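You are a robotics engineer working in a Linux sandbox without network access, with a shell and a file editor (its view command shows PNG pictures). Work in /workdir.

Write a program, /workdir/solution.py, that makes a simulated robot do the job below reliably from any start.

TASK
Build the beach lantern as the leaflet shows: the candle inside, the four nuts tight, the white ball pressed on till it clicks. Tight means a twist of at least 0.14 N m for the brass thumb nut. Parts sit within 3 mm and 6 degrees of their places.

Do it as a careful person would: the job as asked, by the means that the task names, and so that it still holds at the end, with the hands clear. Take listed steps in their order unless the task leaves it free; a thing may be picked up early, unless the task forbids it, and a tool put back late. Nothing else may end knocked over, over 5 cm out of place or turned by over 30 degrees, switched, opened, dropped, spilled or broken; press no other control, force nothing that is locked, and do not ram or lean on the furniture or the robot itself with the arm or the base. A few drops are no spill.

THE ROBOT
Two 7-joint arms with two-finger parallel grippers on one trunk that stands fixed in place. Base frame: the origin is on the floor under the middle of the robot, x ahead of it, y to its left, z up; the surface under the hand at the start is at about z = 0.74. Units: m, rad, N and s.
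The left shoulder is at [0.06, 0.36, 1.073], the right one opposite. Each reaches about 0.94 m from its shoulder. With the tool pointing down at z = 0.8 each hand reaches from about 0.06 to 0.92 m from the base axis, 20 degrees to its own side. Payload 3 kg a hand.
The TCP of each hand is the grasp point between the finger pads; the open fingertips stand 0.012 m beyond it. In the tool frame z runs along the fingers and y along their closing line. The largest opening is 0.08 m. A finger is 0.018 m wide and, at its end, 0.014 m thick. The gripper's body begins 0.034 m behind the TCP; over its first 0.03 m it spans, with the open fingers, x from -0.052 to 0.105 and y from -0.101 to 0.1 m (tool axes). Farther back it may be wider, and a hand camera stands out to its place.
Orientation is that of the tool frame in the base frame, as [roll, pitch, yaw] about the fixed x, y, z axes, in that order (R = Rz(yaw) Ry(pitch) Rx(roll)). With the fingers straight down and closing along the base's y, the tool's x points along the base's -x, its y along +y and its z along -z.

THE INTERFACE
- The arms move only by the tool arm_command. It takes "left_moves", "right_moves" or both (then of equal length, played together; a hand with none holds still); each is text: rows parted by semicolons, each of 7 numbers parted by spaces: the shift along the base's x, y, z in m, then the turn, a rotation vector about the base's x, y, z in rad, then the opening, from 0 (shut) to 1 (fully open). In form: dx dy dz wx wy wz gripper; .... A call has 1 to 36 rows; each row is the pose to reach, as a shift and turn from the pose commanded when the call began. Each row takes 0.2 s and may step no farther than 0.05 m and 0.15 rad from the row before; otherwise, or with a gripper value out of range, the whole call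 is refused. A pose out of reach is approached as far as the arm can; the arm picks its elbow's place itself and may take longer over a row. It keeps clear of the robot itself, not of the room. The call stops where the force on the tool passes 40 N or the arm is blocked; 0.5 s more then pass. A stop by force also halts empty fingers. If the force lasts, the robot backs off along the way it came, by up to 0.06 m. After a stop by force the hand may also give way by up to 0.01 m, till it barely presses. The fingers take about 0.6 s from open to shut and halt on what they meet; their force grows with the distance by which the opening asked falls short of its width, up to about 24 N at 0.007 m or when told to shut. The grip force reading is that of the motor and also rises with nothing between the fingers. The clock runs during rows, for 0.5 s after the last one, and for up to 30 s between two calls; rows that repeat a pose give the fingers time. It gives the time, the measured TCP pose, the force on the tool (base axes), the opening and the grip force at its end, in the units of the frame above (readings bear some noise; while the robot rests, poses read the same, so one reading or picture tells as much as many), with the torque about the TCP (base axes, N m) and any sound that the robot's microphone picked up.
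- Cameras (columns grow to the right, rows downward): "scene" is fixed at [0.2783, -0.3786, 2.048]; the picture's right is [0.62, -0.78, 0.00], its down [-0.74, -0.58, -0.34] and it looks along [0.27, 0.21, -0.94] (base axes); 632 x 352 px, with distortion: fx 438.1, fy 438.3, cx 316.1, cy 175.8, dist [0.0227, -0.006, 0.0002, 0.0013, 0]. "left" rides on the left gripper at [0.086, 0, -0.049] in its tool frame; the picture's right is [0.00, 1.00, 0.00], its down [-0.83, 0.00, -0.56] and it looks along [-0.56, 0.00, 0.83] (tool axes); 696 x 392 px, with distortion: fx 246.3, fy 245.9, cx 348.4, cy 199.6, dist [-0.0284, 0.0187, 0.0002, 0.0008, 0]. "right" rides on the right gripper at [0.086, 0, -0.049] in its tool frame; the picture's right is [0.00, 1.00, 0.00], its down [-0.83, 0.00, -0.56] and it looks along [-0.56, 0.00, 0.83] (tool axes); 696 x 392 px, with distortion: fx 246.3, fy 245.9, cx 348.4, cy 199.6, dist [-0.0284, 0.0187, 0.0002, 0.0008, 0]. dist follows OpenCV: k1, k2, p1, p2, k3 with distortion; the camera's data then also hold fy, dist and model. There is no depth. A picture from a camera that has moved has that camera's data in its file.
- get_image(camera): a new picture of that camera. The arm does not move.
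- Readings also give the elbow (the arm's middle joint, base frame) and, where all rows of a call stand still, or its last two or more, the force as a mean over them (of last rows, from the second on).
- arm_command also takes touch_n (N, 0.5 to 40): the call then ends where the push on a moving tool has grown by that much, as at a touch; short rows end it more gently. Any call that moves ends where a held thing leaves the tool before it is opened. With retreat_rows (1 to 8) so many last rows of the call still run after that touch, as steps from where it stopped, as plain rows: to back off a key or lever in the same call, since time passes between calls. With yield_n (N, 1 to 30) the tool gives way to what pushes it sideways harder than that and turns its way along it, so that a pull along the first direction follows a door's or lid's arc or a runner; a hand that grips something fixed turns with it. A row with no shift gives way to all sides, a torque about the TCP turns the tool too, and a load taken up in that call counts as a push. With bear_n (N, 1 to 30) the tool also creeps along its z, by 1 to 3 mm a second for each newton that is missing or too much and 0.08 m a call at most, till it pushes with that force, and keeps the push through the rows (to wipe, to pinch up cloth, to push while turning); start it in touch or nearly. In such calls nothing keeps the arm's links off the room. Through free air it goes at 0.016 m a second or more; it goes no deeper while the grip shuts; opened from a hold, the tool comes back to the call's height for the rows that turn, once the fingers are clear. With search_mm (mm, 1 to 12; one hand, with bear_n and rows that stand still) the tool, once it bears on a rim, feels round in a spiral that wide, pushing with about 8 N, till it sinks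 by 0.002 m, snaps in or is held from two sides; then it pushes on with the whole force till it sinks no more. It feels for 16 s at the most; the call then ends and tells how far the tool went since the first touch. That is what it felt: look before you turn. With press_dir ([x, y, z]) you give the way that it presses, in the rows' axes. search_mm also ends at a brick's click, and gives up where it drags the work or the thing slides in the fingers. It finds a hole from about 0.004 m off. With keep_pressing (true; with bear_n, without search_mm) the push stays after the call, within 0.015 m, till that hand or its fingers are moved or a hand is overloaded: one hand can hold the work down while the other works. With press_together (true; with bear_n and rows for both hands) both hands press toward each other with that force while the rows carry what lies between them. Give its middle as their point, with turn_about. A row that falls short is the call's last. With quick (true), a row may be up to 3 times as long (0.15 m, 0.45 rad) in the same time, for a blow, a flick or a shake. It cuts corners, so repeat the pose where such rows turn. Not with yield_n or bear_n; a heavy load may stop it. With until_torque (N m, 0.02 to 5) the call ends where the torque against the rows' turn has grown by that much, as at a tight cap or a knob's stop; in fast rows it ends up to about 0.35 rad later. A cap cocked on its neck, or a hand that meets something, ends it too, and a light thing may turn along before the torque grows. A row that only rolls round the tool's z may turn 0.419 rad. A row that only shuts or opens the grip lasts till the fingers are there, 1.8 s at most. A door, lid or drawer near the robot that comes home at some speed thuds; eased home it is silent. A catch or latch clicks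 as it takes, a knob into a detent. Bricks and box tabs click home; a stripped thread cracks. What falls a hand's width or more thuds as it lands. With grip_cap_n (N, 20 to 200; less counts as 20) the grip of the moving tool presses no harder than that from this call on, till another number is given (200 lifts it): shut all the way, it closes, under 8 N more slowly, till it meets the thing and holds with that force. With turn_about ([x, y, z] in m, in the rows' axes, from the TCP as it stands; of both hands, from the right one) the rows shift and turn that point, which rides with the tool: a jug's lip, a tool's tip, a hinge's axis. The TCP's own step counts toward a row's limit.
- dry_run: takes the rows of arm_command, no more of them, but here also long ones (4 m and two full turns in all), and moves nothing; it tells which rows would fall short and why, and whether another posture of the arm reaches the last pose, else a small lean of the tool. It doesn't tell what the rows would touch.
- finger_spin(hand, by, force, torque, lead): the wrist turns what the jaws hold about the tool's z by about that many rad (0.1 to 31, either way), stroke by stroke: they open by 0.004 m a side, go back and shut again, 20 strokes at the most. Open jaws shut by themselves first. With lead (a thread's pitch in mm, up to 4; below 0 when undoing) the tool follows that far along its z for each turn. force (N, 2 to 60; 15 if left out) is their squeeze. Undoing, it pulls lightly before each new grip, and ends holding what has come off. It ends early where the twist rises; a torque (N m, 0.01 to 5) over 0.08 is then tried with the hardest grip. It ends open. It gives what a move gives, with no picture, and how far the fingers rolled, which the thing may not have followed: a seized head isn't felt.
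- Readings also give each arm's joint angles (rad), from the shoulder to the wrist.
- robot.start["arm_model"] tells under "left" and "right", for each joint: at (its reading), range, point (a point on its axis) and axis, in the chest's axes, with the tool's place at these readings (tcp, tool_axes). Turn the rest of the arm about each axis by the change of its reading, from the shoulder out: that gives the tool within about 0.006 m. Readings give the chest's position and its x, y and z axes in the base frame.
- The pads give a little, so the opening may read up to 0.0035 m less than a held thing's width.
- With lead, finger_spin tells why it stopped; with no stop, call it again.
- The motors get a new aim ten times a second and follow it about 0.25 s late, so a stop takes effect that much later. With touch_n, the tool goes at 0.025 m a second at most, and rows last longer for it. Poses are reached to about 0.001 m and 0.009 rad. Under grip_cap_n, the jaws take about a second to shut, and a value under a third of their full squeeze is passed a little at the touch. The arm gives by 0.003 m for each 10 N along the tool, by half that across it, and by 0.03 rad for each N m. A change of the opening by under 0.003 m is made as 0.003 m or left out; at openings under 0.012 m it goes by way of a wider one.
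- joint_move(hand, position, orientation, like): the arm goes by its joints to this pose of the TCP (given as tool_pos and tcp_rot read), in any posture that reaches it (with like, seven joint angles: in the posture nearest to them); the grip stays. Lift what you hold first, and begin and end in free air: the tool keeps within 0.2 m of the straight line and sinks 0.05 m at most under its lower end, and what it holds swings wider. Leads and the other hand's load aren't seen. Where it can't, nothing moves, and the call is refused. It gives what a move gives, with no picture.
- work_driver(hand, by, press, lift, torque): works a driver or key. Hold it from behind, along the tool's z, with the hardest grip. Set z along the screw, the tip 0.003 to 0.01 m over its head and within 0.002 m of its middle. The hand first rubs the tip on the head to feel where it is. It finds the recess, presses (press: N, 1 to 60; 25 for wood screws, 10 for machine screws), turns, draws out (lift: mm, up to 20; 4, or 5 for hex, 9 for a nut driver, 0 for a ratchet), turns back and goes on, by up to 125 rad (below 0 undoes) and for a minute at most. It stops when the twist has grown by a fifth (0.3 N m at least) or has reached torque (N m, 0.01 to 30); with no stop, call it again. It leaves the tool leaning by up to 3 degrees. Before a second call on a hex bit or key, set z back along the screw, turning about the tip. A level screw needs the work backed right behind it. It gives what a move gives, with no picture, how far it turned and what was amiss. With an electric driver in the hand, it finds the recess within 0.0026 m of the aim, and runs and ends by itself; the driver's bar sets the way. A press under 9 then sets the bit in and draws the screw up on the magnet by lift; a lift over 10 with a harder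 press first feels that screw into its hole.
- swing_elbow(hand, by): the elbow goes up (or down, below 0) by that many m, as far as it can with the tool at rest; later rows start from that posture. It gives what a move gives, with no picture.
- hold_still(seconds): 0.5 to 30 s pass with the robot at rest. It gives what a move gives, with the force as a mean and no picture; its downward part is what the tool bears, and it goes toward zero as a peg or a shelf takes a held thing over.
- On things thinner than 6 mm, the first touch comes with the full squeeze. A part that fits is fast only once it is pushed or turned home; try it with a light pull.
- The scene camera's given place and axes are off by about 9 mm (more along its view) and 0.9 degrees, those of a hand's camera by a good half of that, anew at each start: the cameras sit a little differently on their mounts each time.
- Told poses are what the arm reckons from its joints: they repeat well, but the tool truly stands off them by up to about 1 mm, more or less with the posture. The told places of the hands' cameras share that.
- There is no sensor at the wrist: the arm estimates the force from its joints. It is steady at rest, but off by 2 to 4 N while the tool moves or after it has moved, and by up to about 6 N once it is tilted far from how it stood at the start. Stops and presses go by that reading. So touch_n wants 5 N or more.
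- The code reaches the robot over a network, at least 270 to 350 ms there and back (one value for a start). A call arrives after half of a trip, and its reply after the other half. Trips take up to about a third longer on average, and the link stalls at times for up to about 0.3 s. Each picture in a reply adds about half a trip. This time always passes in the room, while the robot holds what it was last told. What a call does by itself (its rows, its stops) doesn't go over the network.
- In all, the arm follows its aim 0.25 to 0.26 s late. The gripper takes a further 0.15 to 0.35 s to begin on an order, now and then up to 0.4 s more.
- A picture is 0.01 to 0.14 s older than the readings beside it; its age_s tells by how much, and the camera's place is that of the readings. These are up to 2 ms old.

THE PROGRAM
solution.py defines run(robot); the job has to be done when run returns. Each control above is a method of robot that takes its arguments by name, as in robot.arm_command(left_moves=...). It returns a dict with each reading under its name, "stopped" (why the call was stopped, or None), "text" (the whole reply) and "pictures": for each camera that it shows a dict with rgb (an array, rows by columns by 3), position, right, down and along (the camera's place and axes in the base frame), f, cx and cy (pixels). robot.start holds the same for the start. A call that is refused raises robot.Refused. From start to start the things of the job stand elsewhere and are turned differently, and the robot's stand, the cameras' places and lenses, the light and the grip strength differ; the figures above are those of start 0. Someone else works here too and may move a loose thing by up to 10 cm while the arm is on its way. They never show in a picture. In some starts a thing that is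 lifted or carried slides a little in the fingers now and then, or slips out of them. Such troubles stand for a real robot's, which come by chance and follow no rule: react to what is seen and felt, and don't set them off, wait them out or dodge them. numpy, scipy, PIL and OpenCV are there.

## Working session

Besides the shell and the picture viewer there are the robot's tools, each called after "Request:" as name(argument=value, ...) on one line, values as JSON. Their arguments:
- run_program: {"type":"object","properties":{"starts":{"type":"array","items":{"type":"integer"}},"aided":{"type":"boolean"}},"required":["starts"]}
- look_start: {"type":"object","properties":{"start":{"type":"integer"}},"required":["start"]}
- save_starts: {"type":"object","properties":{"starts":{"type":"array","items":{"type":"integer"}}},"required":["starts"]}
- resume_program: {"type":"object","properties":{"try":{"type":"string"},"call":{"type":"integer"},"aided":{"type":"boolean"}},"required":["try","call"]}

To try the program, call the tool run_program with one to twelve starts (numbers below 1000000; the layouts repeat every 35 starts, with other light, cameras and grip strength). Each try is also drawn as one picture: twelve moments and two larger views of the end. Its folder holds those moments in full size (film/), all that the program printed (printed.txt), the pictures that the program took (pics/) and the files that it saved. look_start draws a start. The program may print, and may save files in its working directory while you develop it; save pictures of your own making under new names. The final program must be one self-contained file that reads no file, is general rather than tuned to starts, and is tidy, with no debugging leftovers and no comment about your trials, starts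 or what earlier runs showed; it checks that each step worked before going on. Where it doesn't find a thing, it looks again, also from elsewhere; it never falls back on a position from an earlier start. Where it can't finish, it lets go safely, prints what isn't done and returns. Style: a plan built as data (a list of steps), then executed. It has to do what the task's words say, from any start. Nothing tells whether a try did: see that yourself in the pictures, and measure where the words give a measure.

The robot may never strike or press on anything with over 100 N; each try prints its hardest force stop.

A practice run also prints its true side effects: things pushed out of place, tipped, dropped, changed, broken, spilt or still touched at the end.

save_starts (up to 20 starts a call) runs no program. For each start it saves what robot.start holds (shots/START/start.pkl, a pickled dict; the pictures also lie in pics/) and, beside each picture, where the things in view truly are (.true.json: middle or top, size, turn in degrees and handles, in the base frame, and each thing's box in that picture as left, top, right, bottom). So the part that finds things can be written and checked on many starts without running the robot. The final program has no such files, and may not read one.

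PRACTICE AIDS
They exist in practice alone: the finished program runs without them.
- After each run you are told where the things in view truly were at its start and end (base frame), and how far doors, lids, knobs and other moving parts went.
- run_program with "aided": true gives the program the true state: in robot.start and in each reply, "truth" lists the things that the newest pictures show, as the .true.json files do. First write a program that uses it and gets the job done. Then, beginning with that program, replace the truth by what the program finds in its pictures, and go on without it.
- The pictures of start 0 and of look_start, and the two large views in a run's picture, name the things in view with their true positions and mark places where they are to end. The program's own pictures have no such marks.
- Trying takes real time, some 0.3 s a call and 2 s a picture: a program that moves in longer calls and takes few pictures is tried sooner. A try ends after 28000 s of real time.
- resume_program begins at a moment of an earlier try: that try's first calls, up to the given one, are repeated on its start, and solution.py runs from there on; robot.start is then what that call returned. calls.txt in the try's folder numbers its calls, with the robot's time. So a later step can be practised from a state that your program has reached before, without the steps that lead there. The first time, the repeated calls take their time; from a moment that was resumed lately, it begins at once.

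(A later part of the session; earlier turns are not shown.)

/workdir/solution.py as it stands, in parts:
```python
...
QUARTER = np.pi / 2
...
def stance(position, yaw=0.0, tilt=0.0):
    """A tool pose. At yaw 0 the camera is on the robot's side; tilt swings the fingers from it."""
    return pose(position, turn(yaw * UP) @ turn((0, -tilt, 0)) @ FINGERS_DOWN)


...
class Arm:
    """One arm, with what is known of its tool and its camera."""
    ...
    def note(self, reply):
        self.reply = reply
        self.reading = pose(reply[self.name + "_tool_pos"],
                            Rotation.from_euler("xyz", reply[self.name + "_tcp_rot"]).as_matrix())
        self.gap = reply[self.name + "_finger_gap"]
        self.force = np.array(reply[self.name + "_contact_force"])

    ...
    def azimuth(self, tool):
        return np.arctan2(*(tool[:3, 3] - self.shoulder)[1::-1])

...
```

```bash
cd /workdir && cat src/60_steps.py src/90_run.py dev/95_dev.py tools/build.py tools/lg.sh
```

```text
# ---------------------------------------------------------------------------------------------
# The steps
# ---------------------------------------------------------------------------------------------

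LOOKOUTS = {"left": ((0.38, 0.05), (0.68, 0.05), (0.68, 0.2), (0.68, 0.35), (0.38, 0.3)),
            "right": ((0.38, -0.17), (0.68, -0.17), (0.72, -0.38), (0.38, -0.38))}
CALIBRATION = ((0, 0, 0), (-1.4, 0, 0), (0, 0.3, 0.06), (1.4, 0, 0), (0, -0.4, 0.03))   # yaw, tilt, set back
HOVER = 0.06
NUDGES = ((0, 0), (0, 0), (0.001, 0), (-0.001, 0), (0, 0.0008), (0, -0.0008))            # along the tool's x and y


@dataclass
class Seat:
    """Where a part belongs."""

    kind: Kind
    place: np.ndarray           # in the base's frame
    entry: float                # height of its underside where it first meets the lantern
    guides: tuple               # the kind of part that it has to meet, and how many of the nearest
    straight: bool = False      # whether the fingers have to point straight down
    sight: float = 0.028        # how far above the entry it lets the camera see the guides

    @property
    def depth(self):
        return self.entry - self.place[2, 3]


class Builder:
    """The robot at work on the lantern."""

    def __init__(self, robot):
        self.robot = robot
        self.arms = [Arm(robot, "left"), Arm(robot, "right")]
        self.scene = Scene()

    # Getting about

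    def steer(self, arm, goal, floor=None):
        if self.scene.fixtures:
            arm.go(*clear_way(self.scene, arm, goal, floor or self.scene.top() + 0.02))
        else:
            arm.go(goal)

    def park(self, but=None):
        for arm in self.arms:
            if arm is not but and apart(arm.tool, arm.home) > 0.01:
                self.steer(arm, arm.home)

    def travel(self, arm, goal, floor=None):
        self.park(but=arm)
        self.steer(arm, goal, floor)

    def rise(self, arm):
        """Goes straight up, gently at first, till the hand and its load are above all parts."""
        hang = arm.held.kind.shape.height + 0.012 if arm.held else 0.015
        lift = self.scene.top() + 0.02 + hang - arm.tool[2, 3]
        if lift > 0.002:
            gentle = arm.line(arm.tool, shifted(arm.tool, min(lift, 0.03) * UP), 0.01)
            arm.go(*arm.line(gentle[-1], shifted(arm.tool, lift * UP), 0.03)[-1:], first=gentle)

    # Looking

    def tour(self, arm, stances):
        """Takes a picture from each of the stances, which are above everything."""
        if not arm.held:
            arm.opening = FULL_OPENING
        views = []
        for tool in stances:
            self.travel(arm, tool)
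            views.append(arm.look())
        return views

    def overview(self):
        return [view for arm in self.arms
                for view in self.tour(arm, [stance((x, y, 1.05)) for x, y in LOOKOUTS[arm.name]])]

    def survey(self):
        """Calibrates the hand cameras on the blue plates, and finds the fixtures and the parts."""
        views = self.overview()
        for arm in self.arms:
            arm.wood = unit(np.median([view.wood for view in views if view.arm is arm], axis=0))
        plates = [(kind, candidates(views, kind, ((0.3, 1.0), (-0.6, 0.36)))[0][1]) for kind in (BASE, FRAME)]
        for arm in reversed(self.arms):
            x, y = plates[0][1][:2, 3]
            centre = pose((x, arm.side * max(arm.side * y, -0.13), 0.93))
            azimuth = arm.azimuth(centre)
            beyond = max(0, np.linalg.norm((centre[:3, 3] - arm.shoulder)[:2]) - 0.7)
            views += self.tour(arm, [stance(centre[:3, 3] - heading(azimuth) * (beyond + back), azimuth + yaw, tilt)
                                     for yaw, tilt, back in CALIBRATION])
        if calibrate(views, plates).share < 0.7:
            raise Trouble("the pictures don't agree with each other")
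        self.scene.furnish(views)
        self.scene.identify(views)
        self.scene.add_racks()

    def look_again(self):
        """Frees the hands and finds everything anew."""
        for arm in self.arms:
            if not arm.holds():
                arm.held = None
            self.rise(arm)
        if self.scene.fixtures:
            self.scene.identify(self.overview(), [arm.held for arm in self.arms if arm.held])

    def confirm(self, views, part):
        """Corrects a standing part's place from close by."""
        place, fit = refine(views, part.kind, part.place, (0.004, 0.004, *part.kind.play), (8, 5, 3, 2, 1.5),
                            self.scene.bodies(without=part))
        if fit.shares[-1] < 0.4:
            raise Trouble(f"the {part.kind.name} is not where it was")
        part.place = place

    def check_hold(self, arm):
        """Measures how the part sits in the fingers; gives the picture."""
        if not arm.holds():
            raise Trouble(f"the {arm.held.kind.name} is not in the fingers")
        view = arm.look()
        arm.held.place, _ = refine_held(view, arm.held.kind, arm.held.place)
        return view

    def sight_seat(self, view, seat):
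        """Corrects the lantern's place from a picture, and gives the seat's by its guides."""
        scene, held = self.scene, view.arm.held
        around = scene.lantern + [Part(held.kind, view.tool @ held.place)]
        change, fit = refine_together([view], [part for part in scene.lantern if part.kind is not PANE], scene.origin,
                                      (0.003, 0.003, 0.02), (6, 4, 3, 2, 1.5), around)
        if fit.share < 0.4:
            raise Trouble("the lantern is not where it was")
        scene.move_lantern(change)
        place = scene.origin @ seat.place
        kind, count = seat.guides
        guides = sorted((part for part in scene.lantern if part.kind is kind), key=lambda part: apart(part.place, place))
        change, _ = refine_together([view], guides[:count], place, (0.001, 0.001, 0.01 if count > 1 else FIXED),
                                    (3, 2, 1.5), around)
        return change @ place

    # Handling

    def pick(self, transfer):
        arm, part = transfer.arm, transfer.part
        arm.opening = part.kind.opening
        self.travel(arm, shifted(level(part.place) @ transfer.grip, HOVER * UP))
        views = []
        for height in (0.02, 0):
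            views.append(arm.look())
            self.confirm(views, part)
            tool = level(part.place) @ transfer.grip
            if arm.feel(shifted(tool, height * UP)):
                self.scene.failed.append(tool)
                raise Trouble(f"the hand met something on its way to the {part.kind.name}")
        arm.set_fingers(0)
        self.scene.loose.remove(part)
        arm.held = Part(part.kind, inverse(transfer.grip))
        if not arm.holds():
            self.scene.failed.append(tool)
            self.let_go(arm)
            raise Trouble(f"the fingers missed the {part.kind.name}")

    def let_go(self, arm):
        arm.set_fingers(arm.held.kind.opening)
        arm.held = None

    def move(self, part, spots):
        """Stands a part in one of the spots on the table."""
        transfer = best_transfer(self.scene, self.arms, [part], [way for spot in spots for way in ways_round(part.kind, spot)])
        if transfer is None:
            raise Trouble(f"the {part.kind.name} can't be reached")
        arm, tool = transfer.arm, transfer.goal @ transfer.grip
        self.pick(transfer)
        self.travel(arm, shifted(tool, 0.025 * UP), TABLE + 0.025)
        arm.feel(shifted(tool, -0.004 * UP), step=0.002)
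        self.let_go(arm)
        part.place = transfer.goal
        self.scene.loose.append(part)
        self.rise(arm)
        self.confirm([arm.look()], part)

    def place_base(self):
        """Brings the base to where both hands reach all of it."""
        scene = self.scene
        base = self.loose(BASE)[0]
        site, in_the_way = building_sites(scene, base)[0]
        for part in in_the_way:
            self.move(part, free_spots(scene, part, site)[:3])
        if apart(site, base.place) > 0.001:
            self.move(base, [site])
        scene.begin_lantern(base)

    def loose(self, kind):
        parts = self.scene.of_kind(kind)
        if not parts:
            raise Trouble(f"no {kind.name} is to be seen")
        return parts

    def fetch(self, seat):
        """Picks up a part for the seat, unless a hand has one; gives the arm and the part's way round."""
        scene = self.scene
        place = scene.origin @ seat.place
        goals = ways_round(seat.kind, place)
        for arm in self.arms:
            if arm.held:
                judge = Judge(scene, arm.held)
                return arm, inverse(place) @ min(goals, key=lambda goal: judge.rate(arm, goal @ inverse(arm.held.place)))
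        parts = self.loose(seat.kind)
        transfer = best_transfer(scene, self.arms, parts, goals, seat.straight)
        if transfer is None:
            self.move(parts[0], free_spots(scene, parts[0])[:3])
            transfer = best_transfer(scene, self.arms, parts, goals, seat.straight)
        if transfer is None:
            raise Trouble(f"no grip on the {seat.kind.name} suits its place")
        self.pick(transfer)
        self.rise(transfer.arm)
        return transfer.arm, inverse(place) @ transfer.goal

    def line_up(self, arm, seat, way, nudge=(0, 0)):
        """Brings the held part to just above its entry; gives the tool pose that would seat it."""
        place = self.scene.origin @ seat.place
        seated = place @ way @ inverse(arm.held.place)
        self.travel(arm, shifted(seated, (self.scene.top() + seat.sight + 0.002 - place[2, 3]) * UP))
        for height in (seat.sight, 0.006):
            place = self.sight_seat(self.check_hold(arm), seat)
            seated = arm.aim(place @ way) @ pose((*nudge, 0))
            if arm.feel(shifted(seated, (seat.depth + height) * UP)):
                raise Trouble(f"the {seat.kind.name} met something above its place")
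        arm.look()
        return arm.aim(place @ way) @ pose((*nudge, 0))

    def insert(self, seat):
        arm, way = self.fetch(seat)
        for nudge in NUDGES:
            seated = self.line_up(arm, seat, way, nudge)
            if not arm.feel(shifted(seated, (seat.depth - 0.006) * UP), step=0.0015):
                arm.feel(shifted(seated, -0.006 * UP), step=0.003, force=10)
            if arm.tool[2, 3] - seated[2, 3] < 0.0018:
                return self.leave(arm, seat)
            arm.go(shifted(arm.tool, (seated[2, 3] + seat.depth + 0.02 - arm.tool[2, 3]) * UP), step=0.008)
        raise Trouble(f"the {seat.kind.name} won't go in")

    def leave(self, arm, seat):
        self.let_go(arm)
        self.scene.lantern.append(Part(seat.kind, self.scene.origin @ seat.place))
        self.rise(arm)
        arm.look()

    def screw_on(self, seat):
        arm, way = self.fetch(seat)
        seated = self.line_up(arm, seat, way)
        arm.feel(seated, step=0.0015)
        arm.look()
        for _ in range(3):
            arm.note(self.robot.finger_spin(hand=arm.name, by=31, lead=0.8, torque=0.2))
            arm.tool = arm.reading @ arm.bias
            arm.look()
        self.leave(arm, seat)

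    def press_on(self, seat):
        arm, way = self.fetch(seat)
        seated = self.line_up(arm, seat, way)
        arm.feel(shifted(seated, -0.006 * UP), step=0.0015)
        arm.look()
        arm.feel(shifted(seated, -0.015 * UP), step=0.0015, force=28)
        arm.look()
        self.leave(arm, seat)


# ---------------------------------------------------------------------------------------------
# The plan, in the leaflet's order
# ---------------------------------------------------------------------------------------------

PLAN = [
    ("look over the table", Builder.survey),
    ("bring the base within reach", Builder.place_base),
    ("set the cup into the base", Builder.insert, Seat(CUP, pose(0.017 * UP), BASE_TOP, (BASE, 1))),
    ("stand the candle in the cup", Builder.insert, Seat(CANDLE, pose(0.0185 * UP), 0.035, (CUP, 1))),
    *[(f"slide post {k + 1} over its rod", Builder.insert,
       Seat(POST, upright(*RODS[k], 0.016, (k + 2) * QUARTER), ROD_TOP, (ROD, 1))) for k in range(4)],
    *[(f"slide pane {k + 1} into its grooves", Builder.insert,
       Seat(PANE, upright(0, 0, BASE_TOP, k * QUARTER) @ upright(0, 0.047, 0), 0.12, (POST, 2))) for k in range(4)],
    ("lay the top frame on", Builder.insert, Seat(FRAME, pose(0.12 * UP), ROD_TOP, (ROD, 4), sight=0.07)),
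    *[(f"screw nut {k + 1} tight", Builder.screw_on,
       Seat(NUT, upright(*RODS[k], 0.13), ROD_TOP, (ROD, 1), straight=True, sight=0.018)) for k in (0, 2, 1, 3)],
    ("set the hood into the frame", Builder.insert, Seat(HOOD, pose(0.123 * UP), 0.13, (FRAME, 1))),
    ("press the ball on", Builder.press_on, Seat(BALL, pose(0.1686 * UP), 0.179, (HOOD, 1), straight=True)),
    ("take the hands away", Builder.park),
]
TRIES = 4


def run(robot):
    builder = Builder(robot)
    for name, action, *arguments in PLAN:
        for attempt in range(TRIES):
            try:
                if attempt:
                    builder.look_again()
                action(builder, *arguments)
                break
            except Trouble as trouble:
                print(f"Could not {name}: {trouble}.")
        else:
            return


# ---- dev harness ----
import pickle, base64, zlib, time, traceback
np.set_printoptions(precision=4, suppress=True, linewidth=200)
KINDS = {k.name: k for k in (BASE, ROD, CUP, CANDLE, POST, PANE, FRAME, NUT, HOOD, BALL, LEAFLET)}
RESUME = None
STOP_AFTER = None
DEV = dict(calls=0, t=0.0, fits=[], states={})

def log(*a):
    with open("log.txt", "a") as f:
        print("[%d %.0f]" % (DEV["calls"], DEV["t"]), *a, file=f)

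class Counted:
    def __init__(s, robot): s.robot = robot; s.start = robot.start; s.Refused = robot.Refused
    def __getattr__(s, name):
        def call(**k):
            r = getattr(s.robot, name)(**k); DEV["calls"] += 1; DEV["t"] = r.get("t", DEV["t"])
            if name == "get_image":
                for p in r["pictures"].values(): p["call"] = DEV["calls"]
            else:
                h = k.get("hand") or ("left" if "left_moves" in k else "right")
                opts = {a: b for a, b in k.items() if not a.endswith("_moves")}
                extra = {a: b for a, b in r.items() if not a.startswith(("left", "right", "chest", "stopped")) and a not in ("t", "text", "pictures", "truth")}
                if set(opts) - {"touch_n"} or r.get("stopped") or extra:
                    why = r.get("stopped") or ""
                    log(h[0].upper(), "" if name == "arm_command" else name, opts if opts != {"touch_n": 6} else "", mm(r[h + "_tool_pos"]), "F", mm(r[h + "_contact_force"], 1),
                        "gap", r[h + "_finger_gap"], "TOUCH" if "as much as was asked" in why else why, extra or "")
            if "truth" in r: DEV["truth"] = r["truth"]
            return r
        return call

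_view_init = View.__init__
def _vi(self, picture, arm):
    _view_init(self, picture, arm); self.call = picture.get("call")
View.__init__ = _vi

def mm(v, k=1e3): return ",".join("%g" % (round(x * k, 1) + 0.0) for x in v)
def six(m): return mm(m[:3, 3]) + " " + mm(np.degrees(turn_vector(m[:3, :3])), 1)
def vinfo(v): return (v.call, v.arm.name, v.gap, v.arm.mount_error, v.arm.wood)
_refine, _refine_held = refine, refine_held
def refine(views, kind, place, spreads, windows=(5, 3, 2, 1.5), bodies=()):
    out, fit = _refine(views, kind, place, spreads, windows, bodies)
    if len(views) < 4 and DEV.get("on"):
        DEV["fits"].append(("stand", [vinfo(v) for v in views], kind.name, place, out))
        log("f%d" % (len(DEV["fits"]) - 1), kind.name, mm(out[:3, 3]), "y%.1f" % np.degrees(yaw_of(out)), "d%.1f" % (1e3 * apart(place, out)), "sh %.2f" % fit.shares[-1], fit.count)
    return out, fit
def refine_held(view, kind, place):
    out, fit = _refine_held(view, kind, place)
    DEV["fits"].append(("held", [vinfo(view)], kind.name, view.tool @ place, view.tool @ out))
    log("f%d" % (len(DEV["fits"]) - 1), "held", kind.name, "d", six(out @ inverse(place)), "sh %.2f" % fit.share, fit.count, "gap", view.gap)
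    return out, fit
_together = refine_together
def refine_together(views, parts, about, spreads, windows, around):
    change, fit = _together(views, parts, about, spreads, windows, around)
    DEV["fits"].append(("group", [vinfo(v) for v in views], [(p.kind.name, change @ p.place) for p in parts], [(p.kind.name, p.place) for p in around if p not in parts], None))
    w = change @ about
    log("f%d" % (len(DEV["fits"]) - 1), "lantern" if spreads[0] > 0.002 else "guide", mm(w[:2, 3]), "y%.1f" % np.degrees(yaw_of(w)), "d", mm((w - about)[:2, 3]), "sh %.2f" % fit.share, fit.count)
    return change, fit
_identify = Scene.identify
def _id(self, views, held=()):
    on = DEV.get("on"); DEV["on"] = False
    _identify(self, views, held); DEV["on"] = on
    DEV.setdefault("surveys", []).append([vinfo(v) for v in views])
    log("FOUND", " ".join("%s:%.0f,%.0f" % (p.kind.name[-4:], *p.place[:2, 3] * 1e3) for p in self.loose))
Scene.identify = _id
_line_up = Builder.line_up
def _lu(self, *a):
    s = _line_up(self, *a); DEV["seated"] = s; log("seated", mm(s[:3, 3]), "left to go", mm((s[:3, 3] - a[0].tool[:3, 3])[:2]), "rot", mm(np.degrees(turn_vector(s[:3, :3] @ a[0].tool[:3, :3].T)), 1), a[3] if len(a) > 3 and any(a[3]) else ""); return s
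Builder.line_up = _lu

def dump_state(b):
    sc = b.scene
    P = lambda p: {**vars(p), "kind": p.kind.name}
    return dict(arms=[{k: v for k, v in vars(a).items() if k not in ("robot", "reply", "held")} for a in b.arms],
                loose=[P(p) for p in sc.loose], lantern=[P(p) for p in sc.lantern],
                fixtures=[(s.corners, p) for s, p in sc.fixtures],
                rest={k: v for k, v in vars(sc).items() if k not in ("loose", "lantern", "fixtures")})
def load_state(b, d):
    sc = b.scene
    P = lambda p: Part(**{**p, "kind": KINDS[p["kind"]]})
    for a, v in zip(b.arms, d["arms"]): vars(a).update(v)
    sc.loose = [P(p) for p in d["loose"]]; sc.lantern = [P(p) for p in d["lantern"]]
    sc.fixtures = [(Solid(c), p) for c, p in d["fixtures"]]; vars(sc).update(d["rest"])

def _wrap(k, name, action):
    def step(b, *args):
        log("STEP", k, name)
        try:
            action(b, *args)
            DEV["states"][k + 1] = (DEV["calls"], dump_state(b))
        except Exception as e:
            log("RAISED", repr(e) if isinstance(e, Trouble) else traceback.format_exc()); raise
        finally:
            DEV["on"] = True
            pickle.dump(DEV, open("dev.pkl", "wb"))
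    return step
PLAN = [(name, _wrap(k, name, action), *rest) for k, (name, action, *rest) in enumerate(PLAN)]

_run = run
def run(robot):
    global PLAN
    PLAN = PLAN[:STOP_AFTER]
    if RESUME:
        k, calls, state = pickle.loads(zlib.decompress(base64.b64decode(RESUME)))
        DEV["calls"] = calls; DEV["on"] = True; PLAN = PLAN[k:]
        init = Builder.__init__
        def resumed(self, robot):
            init(self, robot); load_state(self, state)
        Builder.__init__ = resumed
    try:
        _run(Counted(robot))
    except Trouble as e:
        print("TROUBLE", e)
    log("END")
"""build.py [final] [stop=N] [from=RUNDIR:STEP] [extra=file]"""
import sys,glob,pickle,base64,zlib
o=dict((a.split('=',1)+[1])[:2] for a in sys.argv[1:])
s=''.join(open(f).read() for f in sorted(glob.glob('/workdir/src/*.py')))
if 'final' not in o:
    d=open('/workdir/dev/95_dev.py').read()
    if 'stop' in o: d=d.replace('STOP_AFTER = None','STOP_AFTER = '+o['stop'])
    if 'from' in o:
        r,k=o['from'].split(':'); calls,state=pickle.load(open(f'/workdir/runs/{r}/dev.pkl','rb'))['states'][int(k)]
        d=d.replace('RESUME = None','RESUME = %r'%base64.b64encode(zlib.compress(pickle.dumps((int(k),calls,state)))))
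        print('resume',r,'call',calls)
    if 'extra' in o: s+=open(o['extra']).read()
    s+=d
open('/workdir/solution.py','w').write(s); compile(s,'solution.py','exec')
#!/bin/bash
# lg.sh RUN [tail lines] [grep]
sed 's/arm_command//; s/{.touch_n.: 6}//; s/stop: None//; s/ {}//; s/stop: stopped in row \([0-9]*\) ([a-z]* hand): the force on the tool changed by as much as was asked/TOUCH \1/; s/  */ /g; s/\[ /[/g; s/-0\. /0 /g; s/\b0\. /0 /g' /workdir/runs/$1/log.txt | grep -E "${3:-.}" | tail -${2:-20} | cut -c1-${W:-220}
```

```bash
cd /workdir && cat src/00_head.py src/10_geometry.py src/20_shapes.py src/25_parts.py
```

```text
"""Builds the beach lantern: cup, candle, posts, panes, top frame, nuts, hood and ball.

The hand cameras find the parts by colour and then fit each part's edges to the picture.
The same fit calibrates the cameras and measures how a part sits in the fingers.
"""
import itertools
from dataclasses import dataclass, replace
from functools import cached_property

import cv2
import numpy as np
from scipy import ndimage
from scipy.spatial import ConvexHull, cKDTree
from scipy.spatial.transform import Rotation


# ---------------------------------------------------------------------------------------------
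# Poses (4 x 4 matrices; lengths in m, angles in rad)
# ---------------------------------------------------------------------------------------------

UP = np.array([0.0, 0.0, 1.0])
QUARTER = np.pi / 2
FINGERS_DOWN = np.diag([-1.0, 1.0, -1.0])
inverse = np.linalg.inv


def turn(vector):
    return Rotation.from_rotvec(vector).as_matrix()


def turn_vector(matrix):
    return Rotation.from_matrix(matrix).as_rotvec()


def pose(position=(0, 0, 0), rotation=None):
    result = np.eye(4)
    result[:3, 3] = position
    if rotation is not None:
        result[:3, :3] = rotation
    return result


def upright(x, y, z, yaw=0.0):
    return pose((x, y, z), turn(yaw * UP))


def twist(six):
    return pose(six[:3], turn(six[3:]))


def shifted(frame, shift):
    return pose(frame[:3, 3] + shift, frame[:3, :3])


def carry(frame, points):
    return np.asarray(points) @ frame[:3, :3].T + frame[:3, 3]


def yaw_of(frame):
    return np.arctan2(frame[1, 0], frame[0, 0])


def level(frame):
    return upright(*frame[:3, 3], yaw_of(frame))


def wrapped(angle, period=2 * np.pi):
    return (angle + period / 2) % period - period / 2


def unit(vectors):
    return vectors / (np.linalg.norm(vectors, axis=-1, keepdims=True) + 1e-12)


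def dot(a, b):
    return (a * b).sum(axis=-1)


def heading(angle):
    return np.array([np.cos(angle), np.sin(angle), 0.0])


def apart(a, b):
    """Level distance between two poses."""
    return np.linalg.norm(a[:2, 3] - b[:2, 3])


# ---------------------------------------------------------------------------------------------
# Shapes
# ---------------------------------------------------------------------------------------------

class Solid:
    """A convex body, given by its corners."""

    def __init__(self, corners):
        self.corners = np.asarray(corners, float)
        self.hull = ConvexHull(self.corners)
        self.planes = np.unique(self.hull.equations.round(7), axis=0)

    def distance(self, points):
        """Distance of the points from the body; it comes out short beside an edge."""
        return (points @ self.planes[:, :3].T + self.planes[:, 3]).max(axis=1)

    def hides(self, eye, points, margin):
        """Which points the body, grown by the margin, hides from the eye."""
        start = self.planes[:, :3] @ eye + self.planes[:, 3] - margin
        slope = (points - eye) @ self.planes[:, :3].T
        crossing = -start / np.where(np.abs(slope) < 1e-12, 1e-12, slope)
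        enters = np.where(slope < 0, crossing, 0.0).max(axis=1)
        leaves = np.where(slope >= 0, crossing, 1.0).min(axis=1)
        return enters < np.minimum(leaves, 1.0)

    @cached_property
    def wire(self):
        """Points along the edges, for clearance checks."""
        return np.array([sample[0] for sample in self.edges(0.005)] + list(self.corners))

    def edges(self, spacing, least=1):
        """Samples along the edges, each a point, a tangent and the two faces' normals."""
        normals = self.hull.equations[:, :3]
        samples = []
        for face, others in enumerate(self.hull.neighbors):
            for k, other in enumerate(others):
                if other > face and normals[face] @ normals[other] < 0.9999:
                    a, b = self.corners[np.delete(self.hull.simplices[face], k)]
                    faces = sorted((normals[face], normals[other]), key=lambda n: (-round(n[2], 3), abs(n[1])))
                    samples += edge_samples(a, b, *faces, spacing, least)
        return samples


def edge_samples(a, b, face, other_face, spacing, least=1):
    count = max(least, int(round(np.linalg.norm(b - a) / spacing)))
    return [(a + (b - a) * (k + 1) / (count + 1), unit(b - a), face, other_face) for k in range(count)]


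def box(xs, ys, zs):
    return Solid(list(itertools.product(xs, ys, zs)))


def slab(half_x, half_y, bottom, top):
    return box((-half_x, half_x), (-half_y, half_y), (bottom, top))


def circle(radius, z, centre=(0, 0), sides=32):
    angles = np.arange(sides) * 2 * np.pi / sides
    return np.c_[centre[0] + radius * np.cos(angles), centre[1] + radius * np.sin(angles),
                 np.full(sides, z)]


def square(half, z, centre=(0, 0)):
    return np.array([(centre[0] + half * x, centre[1] + half * y, z) for x, y in CORNERS])


def turned(*profile, centre=(0, 0), sides=32):
    """A convex body of revolution through the (radius, height) pairs."""
    return Solid(np.vstack([circle(radius, z, centre, sides) for radius, z in profile]))


def opening(loop, spacing):
    """Edge samples of a hole in a top face; its loop runs anticlockwise."""
    samples = []
    for a, b in zip(loop, np.roll(loop, -1, axis=0)):
        samples += edge_samples(a, b, UP, unit(np.cross(UP, b - a)), spacing)
    return samples


class Shape:
    """What a thing looks like: its solids, the edges to fit, and the colour lost across them.

    Without a tone, any change of colour counts as an edge.
    """

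    def __init__(self, solids, holes=(), tone=None, spacing=0.003, keep=None, least=1):
        self.solids = solids
        self.tone = tone
        self.wire = np.vstack([solid.wire for solid in solids])
        self.height = self.wire[:, 2].max()
        samples = [s for solid in solids for s in solid.edges(spacing, least)]
        samples = [s for s in samples if keep is None or keep(s[0])]
        samples += [s for loop in holes for s in opening(loop, spacing)]
        self.point, self.tangent, self.face, self.other_face = np.array(samples).swapaxes(0, 1)
        self.sharp = dot(self.face, self.other_face) < 0.6

    def outline(self, eye):
        """The edges that the eye sees: points, tangents and directions off the nearer face."""
        sight = unit(eye - self.point)
        facing, other_facing = dot(self.face, sight), dot(self.other_face, sight)
        crease = self.sharp & (np.minimum(facing, other_facing) > (0.12 if self.tone is None else 0)) & (facing > 0.12)
        rim = (facing * other_facing <= 0) & ~(self.sharp & (np.maximum(facing, other_facing) < 0.05))
        for solid in self.solids:
            hidden = solid.hides(eye, self.point, -0.0004)
            crease, rim = crease & ~hidden, rim & ~hidden
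        seen = np.where((facing > 0)[:, None], self.face, self.other_face)
        beyond = np.where((facing > 0)[:, None], self.other_face, self.face)
        outward = unit(beyond - seen * dot(seen, beyond)[:, None])
        outward = np.where(rim[:, None], unit(self.face + self.other_face), outward)
        use = crease | rim
        return self.point[use], self.tangent[use], outward[use]



# ---------------------------------------------------------------------------------------------
# The hand and the parts (a part's frame has its origin in the middle of its underside)
# ---------------------------------------------------------------------------------------------

TABLE = 0.74
FULL_OPENING = 0.08
CORNERS = ((1, 1), (-1, 1), (-1, -1), (1, -1))
EDGE_FLOOR = 0.02
FIXED = 1e-6

MOUNT = pose((0.086, 0, -0.048), turn((0, -0.5978, 0)) @ turn(QUARTER * UP))
HAND = [slab(0.032, 0.103, -0.1, -0.034),
        box((-0.052, 0), (-0.018, 0.018), (-0.1, -0.034)),
        box((0, 0.108), (-0.018, 0.018), (-0.1, -0.032)),
        turned((0.045, -0.1), (0.06, -0.14), (0.06, -0.3), sides=8)]


def finger_solids(gap, margin=0.0):
    profile = ((0, 0.012), (0.014, 0.012), (0.026, -0.034), (0.006, -0.034), (0, -0.012))
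    return [Solid([(x * (0.009 + margin), side * (gap / 2 + y), z) for x in (-1, 1) for y, z in profile])
            for side in (1, -1)]


def stance(position, yaw=0.0, tilt=0.0):
    """A tool pose. At yaw 0 the camera is on the robot's side; tilt swings the fingers from it."""
    return pose(position, turn(yaw * UP) @ turn((0, -tilt, 0)) @ FINGERS_DOWN)


@dataclass(eq=False)
class Kind:
    """A kind of part: how it looks, how it is searched for and how it is held."""

    name: str
    shape: Shape
    tint: str                   # its colour
    marks: list                 # the outline, and any holes, that it shows from all sides
    turns: int = 0              # how many ways round it looks alike; 0 if it is round
    rest: float = 0.0           # how high above the table it stands at first
    count: int = 1
    width: float = 0.0          # between the pads
    spare: float = 0.008        # room left at each pad when the fingers go round it
    grips: list = ()            # tool poses in its frame
    play: tuple = (0.0005, FIXED, FIXED, FIXED)     # doubt about its height, leans and turn at rest
    sway: float = 0.02          # how far it may swing between the pads
    windows: tuple = (6, 4, 3, 2, 1.5)              # pixels within which its edges are sought, round by round

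    @property
    def opening(self):
        return min(self.width + 2 * self.spare, FULL_OPENING)


@dataclass(eq=False)
class Part:
    kind: Kind
    place: np.ndarray

    def bodies(self, frame=np.eye(4)):
        return [(solid, frame @ self.place) for solid in self.kind.shape.solids]


def ways_round(kind, place):
    """The poses in which a part fills a place equally well."""
    count = kind.turns or 24
    return [place @ upright(0, 0, 0, 2 * np.pi * k / count) for k in range(count)]


RODS = [(0.047 * x, 0.047 * y) for x, y in CORNERS]
BLUE, GREEN = np.array([-0.2, 0, 1.0]), np.array([-1.0, 1.2, -0.2])
BASE_TOP, ROD_TOP = 0.02, 0.137


def straight_rim(top):
    """Keeps a plate's upper edges, less the rounded corners; shadows blur the lower ones."""
    return lambda p: abs(p[2] - top) < 1e-6 and min(abs(p[:2])) < 0.056 < max(abs(p[:2]))


def lowest_grip(tilt):
    """The height of the tool at which a corner of a finger just clears the table."""
    return 0.0018 + 0.012 * np.cos(tilt) + 0.009 * abs(np.sin(tilt))


def round_grips(height=0.0):
    return [stance(max(height, lowest_grip(tilt)) * UP, yaw, tilt)
            for yaw in np.arange(24) * np.pi / 12 for tilt in (0, 0.15, 0.3, -0.15, -0.3, -0.45, -0.6)]


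BASE = Kind(
    "base",
    Shape([slab(0.063, 0.063, 0, BASE_TOP)]
          + [turned((0.0028, BASE_TOP), (0.0028, ROD_TOP), centre=rod, sides=6) for rod in RODS],
          [circle(0.0243, BASE_TOP)], BLUE, 0.004, straight_rim(BASE_TOP)),
    "blue", [square(0.063, BASE_TOP)], turns=4, width=0.005, spare=0.012, play=(0.0005, 0.002, 0.002, 0.1),
    grips=[stance((*rod, 0.113), np.arctan2(rod[1], rod[0]) + side * QUARTER) for rod in RODS for side in (1, -1)])
ROD = Kind(
    "rod", Shape([turned((0.0024, 0.1), (0.0024, ROD_TOP - 0.001), (0.0016, ROD_TOP), sides=12)],
                 spacing=0.002, keep=lambda p: p[2] > 0.101), "pale", [])
CUP = Kind(
    "cup", Shape([turned((0.0226, 0), (0.0226, 0.0176))]),
    "brass", [circle(0.022, 0.012)], width=0.046, grips=round_grips(0.017))
CANDLE = Kind(
    "candle", Shape([turned((0.0198, 0), (0.0198, 0.0505), (0.0185, 0.052))]),
    "pale", [circle(0.0195, 0.052)], width=0.04, grips=round_grips(0.042))
POST_TOP = [square(0.009, 0.104), circle(0.0032, 0.104, sides=10),
            square(0.002, 0.104, (0.007, 0)), square(0.002, 0.104, (0, 0.007))]
POST = Kind(
    "post", Shape([slab(0.009, 0.009, 0, 0.104)], POST_TOP[1:2], spacing=0.002,
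                  keep=lambda p: max(p[:2]) < 0.008 or min(abs(p[:2])) > 0.0028),
    "pale", [circle(0.01, 0.104)], turns=1, rest=0.01, count=4, width=0.018, spare=0.006,
    play=(0.0005, 0.004, 0.004, 0.05), sway=0.05, windows=(2.5, 2, 1.5),
    grips=[stance((0, 0, 0.097), k * QUARTER) for k in range(4)])
PANE = Kind(
    "pane", Shape([slab(0.041, 0.0015, 0, 0.099)], tone=GREEN, spacing=0.005, least=5),
    "green", [square(1, 0.096) * (0.041, 0.0015, 1)], turns=2, rest=0.006, count=4, width=0.003,
    play=(0.0005, 0.04, 0.005, 0.1), sway=0.05,
    grips=[stance((x, 0, 0.094), yaw, tilt) for x in (0, -0.022, 0.022) for yaw in (0, np.pi)
           for tilt in (0, 0.1, 0.2, -0.1, -0.2)])
FRAME = Kind(
    "top frame",
    Shape([slab(0.063, 0.063, 0, 0.01)], [circle(0.03, 0.01)] + [circle(0.0032, 0.01, rod, 8) for rod in RODS],
          BLUE, 0.004, straight_rim(0.01)),
    "blue", [square(0.063, 0.01), circle(0.03, 0.01)], turns=4, width=0.034, spare=0.006,
    play=(0.0005, 0.002, 0.002, 0.1),
    grips=[stance(0.046 * heading(k * QUARTER) + lowest_grip(tilt) * UP, (k + side) * QUARTER, tilt)
           for k in range(4) for side in (1, -1) for tilt in (0, 0.15, 0.3, -0.15, -0.3)])
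NUT = Kind(
    "nut", Shape([turned((0.009, 0), (0.009, 0.011), (0.008, 0.012), sides=20)], [circle(0.0025, 0.012, sides=10)]),
    "brass", [circle(0.009, 0.009)], count=4, width=0.018, spare=0.006, grips=round_grips(),
    play=(0.006, FIXED, FIXED, FIXED))
HOOD = Kind(
    "hood",
    Shape([turned((0.038, 0.007), (0.038, 0.008), (0.0145, 0.0235)), turned((0.0145, 0.0235), (0.0145, 0.0405)),
           turned((0.019, 0.0405), (0.019, 0.0415), (0.003, 0.0456)),
           turned((0.0027, 0.0456), (0.0027, 0.0525), (0.0008, 0.056), sides=12)]),
    "copper", [circle(0.038, 0.012)], width=0.038, grips=round_grips(0.041))
BALL = Kind(
    "ball",
    Shape([turned(*[(0.011 * np.cos(a), 0.0105 + 0.011 * np.sin(a)) for a in np.linspace(-1.2, 1.4, 10)], sides=20)]),
    "pale", [circle(0.011, 0.011)], width=0.022, spare=0.006, sway=FIXED, grips=round_grips())
LEAFLET = Kind(
    "leaflet",
    Shape([Solid([(x, y, z) for y in (-0.209, 0.209) for x, z in ((0, 0), (0.156, 0.3), (0.2, 0))])],
          tone=BLUE, spacing=0.01, keep=lambda p: p[0] < 0.14 and p[2] > 1.9 * p[0] - 0.001),
    "pale", [square(1, 0) * (0.02, 0.209, 1) + (0.02, 0, 0)], turns=1)
```

```bash
cd /workdir && ls runs | tail -20; ls runs/011_start30; grep -n "125\|stopped" runs/011_start30/log.txt | head -8 | cut -c1-330; cat runs/011_start30/printed.txt
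```

```text
008_start22
008_start25
008_start27
008_start29
008_start30
008_start32
008_start4
008_start7
009_start16
009_start21
009_start30
009_start4
010_start16
010_start3
010_start30
010_start4
011_start16
011_start3
011_start30
011_start4
calls.txt
dev.pkl
film
film.png
log.txt
pics
printed.txt
solution.py
178:[356 1237] R  {} 656,-351.5,986 F -1.8,-1.9,0.2 gap 0.0283 stopped in row 11 (right hand): the arm was blocked; the commanded pose is now the measured one {'the right forearm leant on something, up to 128 N': '', 'hardest press of base, trunk or arm so far': '125 N', 'stops so far': 1}
179:[356 1237] RAISED Trouble('the right hand was stopped on its way')
180:[357 1240] R  {} 380.1,-379,1049.6 F -0.6,-1,-1.8 gap 0.0283  {'hardest press of base, trunk or arm so far': '125 N', 'stops so far': 1}
181:[358 1244] L  {} 378.9,49.7,1049.2 F 0.3,0.8,1.6 gap 0.0801  {'hardest press of base, trunk or arm so far': '125 N', 'stops so far': 1}
182:[360 1248] L  {} 679.3,49.9,1049 F 0.8,-0.9,0.9 gap 0.0801  {'hardest press of base, trunk or arm so far': '125 N', 'stops so far': 1}
183:[362 1251] L  {} 679.4,200.1,1050.2 F 0.4,0.1,0.6 gap 0.0801  {'hardest press of base, trunk or arm so far': '125 N', 'stops so far': 1}
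184:[364 1254] L  {} 678.7,349.9,1048.3 F 0.8,-0.7,1.9 gap 0.0801  {'hardest press of base, trunk or arm so far': '125 N', 'stops so far': 1}
185:[366 1258] L  {} 380,300,1049.4 F 1.4,-0.9,1.3 gap 0.0801  {'hardest press of base, trunk or arm so far': '125 N', 'stops so far': 1}
Could not screw nut 3 tight: the lantern is not where it was.
Could not screw nut 4 tight: the right hand was stopped on its way.
```

```bash
cd /workdir && sed -n 160,179p runs/011_start30/log.txt | cut -c1-300; echo; grep -n "^35[3-7]\b" runs/011_start30/calls.txt | cut -c1-1500; for r in 16 3 4; do echo == $r; grep -n "blocked\|leant\|fell short" runs/011_start$r/log.txt | cut -c1-330; done
```

```text
[321 922] R finger_spin {'hand': 'right', 'by': 31, 'lead': 0.8, 'torque': 0.2} 502.6,-32.5,887.9 F 0.1,-0.4,0.2 gap 0.0287  {'fingers rolled': 19.024, 'strokes': 7}
[323 983] R finger_spin {'hand': 'right', 'by': 31, 'lead': 0.8, 'torque': 0.2} 503.8,-33.9,885.1 F -2.6,-0.5,-1 gap 0.0287  {'fingers rolled': 15.708, 'strokes': 6}
[325 1020] R finger_spin {'hand': 'right', 'by': 31, 'lead': 0.8, 'torque': 0.2} 503.7,-34.1,885.5 F -0.5,-1.4,-0.2 gap 0.0283 the twist at the wrist rose to the torque asked for {'fingers rolled': 2.723, 'strokes': 4}
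[329 1023] STEP 15 screw nut 2 tight
[332 1034] f110 nut 548.3,40.6,742.7 y0.0 d2.9 sh 0.79 30
[334 1038] f111 nut 547.5,39.9,741 y0.0 d1.0 sh 0.72 58
[339 1048] f112 held nut d 0.8,0.3,0.4 0,0,0 sh 0.74 20 gap 0.0178
[339 1048] f113 lantern 439.1,-24.9 y126.8 d 2.8,-1.4 sh 0.70 111
[339 1048] f114 guide 429.7,-90.7 y126.8 d 0.1,-0.1 sh 0.83 10
[341 1050] f115 held nut d 0,0.1,0 0,0,0 sh 0.82 23 gap 0.0178
[341 1050] f116 lantern 439.1,-24.9 y126.7 d 0,0 sh 0.68 99
[341 1050] f117 guide 429.5,-90.7 y126.7 d 0,0 sh 0.67 8
[343 1052] seated 428.6,-90.9,884.3 left to go 0,0.6 rot 0,0,0 
[344 1055] L   427.9,-91,889.5 F 2.1,1.1,1.2 gap 0.0178 TOUCH 
[346 1118] L finger_spin {'hand': 'left', 'by': 31, 'lead': 0.8, 'torque': 0.2} 425.7,-92.5,887.3 F 0.6,0.2,1.2 gap 0.0287  {'fingers rolled': 17.977, 'strokes': 7}
[348 1178] L finger_spin {'hand': 'left', 'by': 31, 'lead': 0.8, 'torque': 0.2} 420.7,-94,884.7 F 0.3,-0.3,1.8 gap 0.0287  {'fingers rolled': 15.708, 'strokes': 6}
[350 1222] L finger_spin {'hand': 'left', 'by': 31, 'lead': 0.8, 'torque': 0.2} 416.8,-95.5,882.6 F 1.1,-0.7,0.4 gap 0.0287 the twist at the wrist rose to the torque asked for {'fingers rolled': 4.451, 'strokes': 5}
[354 1226] STEP 16 screw nut 4 tight
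[356 1237] R  {} 656,-351.5,986 F -1.8,-1.9,0.2 gap 0.0283 stopped in row 11 (right hand): the arm was blocked; the commanded pose is now the measured one {'the right forearm leant on something, up to 128 N': '', 'hardest press of base, trunk or arm so far': '125 N', 'stops so far': 1}
[356 1237] RAISED Trouble('the right hand was stopped on its way')

353:353 1225.9 s arm_command
354:354 1226.3 s get_image
355:355 1232.0 s arm_command
356:356 1236.6 s arm_command
357:357 1240.0 s arm_command
== 16
148:[302 829] R  {} 397.3,-348.8,1037.9 F -0.2,0.1,0 gap 0.0285 stopped in row 14 (right hand): the arm was blocked; the commanded pose is now the measured one {'the right forearm leant on something, up to 53 N': '', 'stops so far': 1}
150:[303 831] R  {} 388.9,-362.7,1043.4 F -1.5,0.9,1 gap 0.0285 stopped in row 4 (right hand): the arm was blocked; the commanded pose is now the measured one {'the right forearm leant on something, up to 45 N': '', 'hardest press of base, trunk or arm so far': '33 N', 'stops so far': 2}
280:[441 1601] R  {} 431,-241.8,1017.3 F -2.2,1.6,-0.5 gap 0.0369 stopped in row 10 (right hand): the arm was blocked (forearm on something outside); the commanded pose is now the measured one {'the right forearm leant on something, up to 70 N': '', 'hardest press of base, trunk or arm so far': '33 N', 'stops so far': 3}
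281:[442 1603] R  {} 429.6,-242.7,1016.4 F -1.7,1.5,-0.1 gap 0.0369 stopped in row 4 (right hand): the arm was blocked (forearm on something outside); the commanded pose is now the measured one {'the right forearm leant on something, up to 23 N': '', 'hardest press of base, trunk or arm so far': '33 N', 'stops so far': 4}
282:[443 1604] R  {} 428.1,-244.2,1015.1 F -0.6,1,-0.1 gap 0.0369 stopped in row 4 (right hand): the arm was blocked (forearm on something outside); the commanded pose is now the measured one {'the right forearm leant on something, up to 34 N': '', 'hardest press of base, trunk or arm so far': '33 N', 'stops so far': 5}
== 3
210:[447 1554] R  {} 713.5,-336.4,1050.7 F 2,-0.4,1.1 gap 0.08 stopped in row 9 (right hand): the arm was blocked (forearm on something outside); the commanded pose is now the measured one {'the right forearm leant on something, up to 26 N': '', 'stops so far': 1}
== 4
222:[380 798] R  {} 713.7,-350.8,1051.2 F 0.6,-0.3,-0.1 gap 0.0336 stopped in row 9 (right hand): the arm was blocked (forearm on something outside); the commanded pose is now the measured one {'the right forearm leant on something, up to 67 N': '', 'stops so far': 1}
223:[381 802] R  {} 378.7,-380,1049.7 F -0.3,-1,-1.4 gap 0.0334  {'the right forearm leant on something, up to 13 N': '', 'stops so far': 1}
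```

View /workdir/runs/011_start30/film.png

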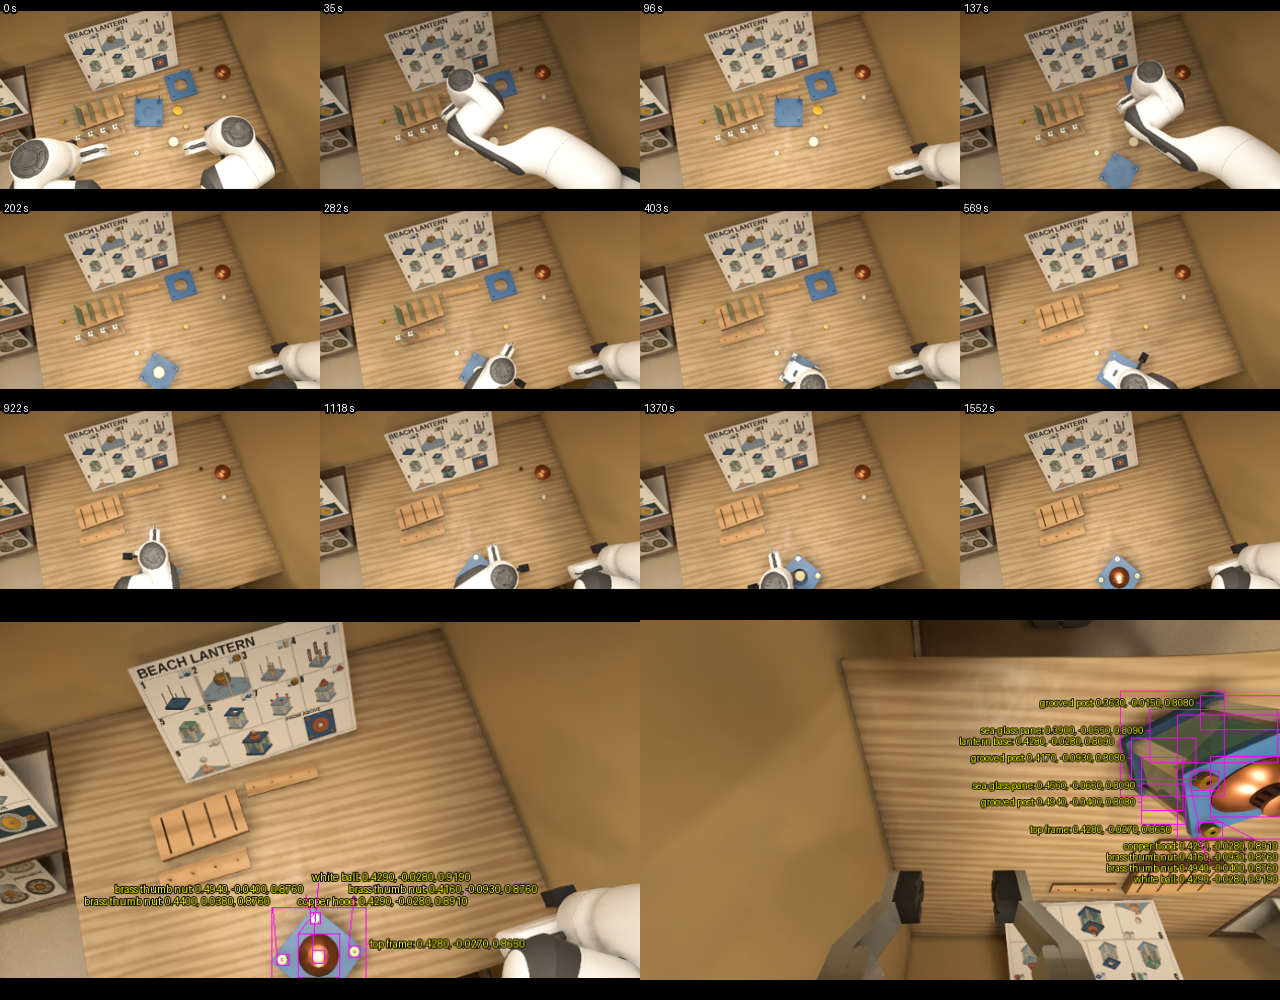

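```bash
cd /workdir && cat > exp/elbow.py <<'EOF'

def run(robot):
    np.set_printoptions(precision=3, suppress=True, linewidth=200)
    for k, v in robot.start["arm_model"]["right"].items():
        print(k, v)
    a = Arm(robot, "right")
    def show(tag):
        r = a.reply
        print(tag, "t%.0f" % r["t"], np.array(r["right_tool_pos"]), "E", np.array(r["right_elbow"]), "q", np.array(r["right_joint angles"]), r.get("stopped") or "")
    def go(tag, p):
        try: a.go(p)
        except Trouble as e: print(e)
        show(tag)
    show("start")
    go("home", a.home)
    for yaw in (0, 1.5, -1.5, 3.0, -1.2):
        p = stance((0.48, -0.03, 0.95), 0)
        az = a.azimuth(p)
        p = stance((0.48, -0.03, 0.95), az + QUARTER / 2 + (yaw if abs(yaw) < 2.6 else 2.6))
        go("mid %.1f" % yaw, p)
        go("  home", a.home)
    p = stance((0.48, -0.03, 0.95), az + QUARTER / 2 - 2.6)
    go("mid -2.6", p)
    go("  home", a.home)
    for by in (0.3, -0.01, 0.3):
        a.note(robot.swing_elbow(hand="right", by=by)); show("swing %g" % by); print(a.reply["text"][:300])
    go("mid", stance((0.45, 0.12, 0.92), az))
    a.note(robot.swing_elbow(hand="right", by=0.3)); show("swing")
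    a.note(robot.finger_spin(hand="right", by=10, lead=0.8, torque=0.2)); show("spin"); print(a.reply["text"])
    a.tool = a.reading
    go("  home", a.home)
EOF
cat src/*.py exp/elbow.py > solution.py
```

```text
(no output)
```

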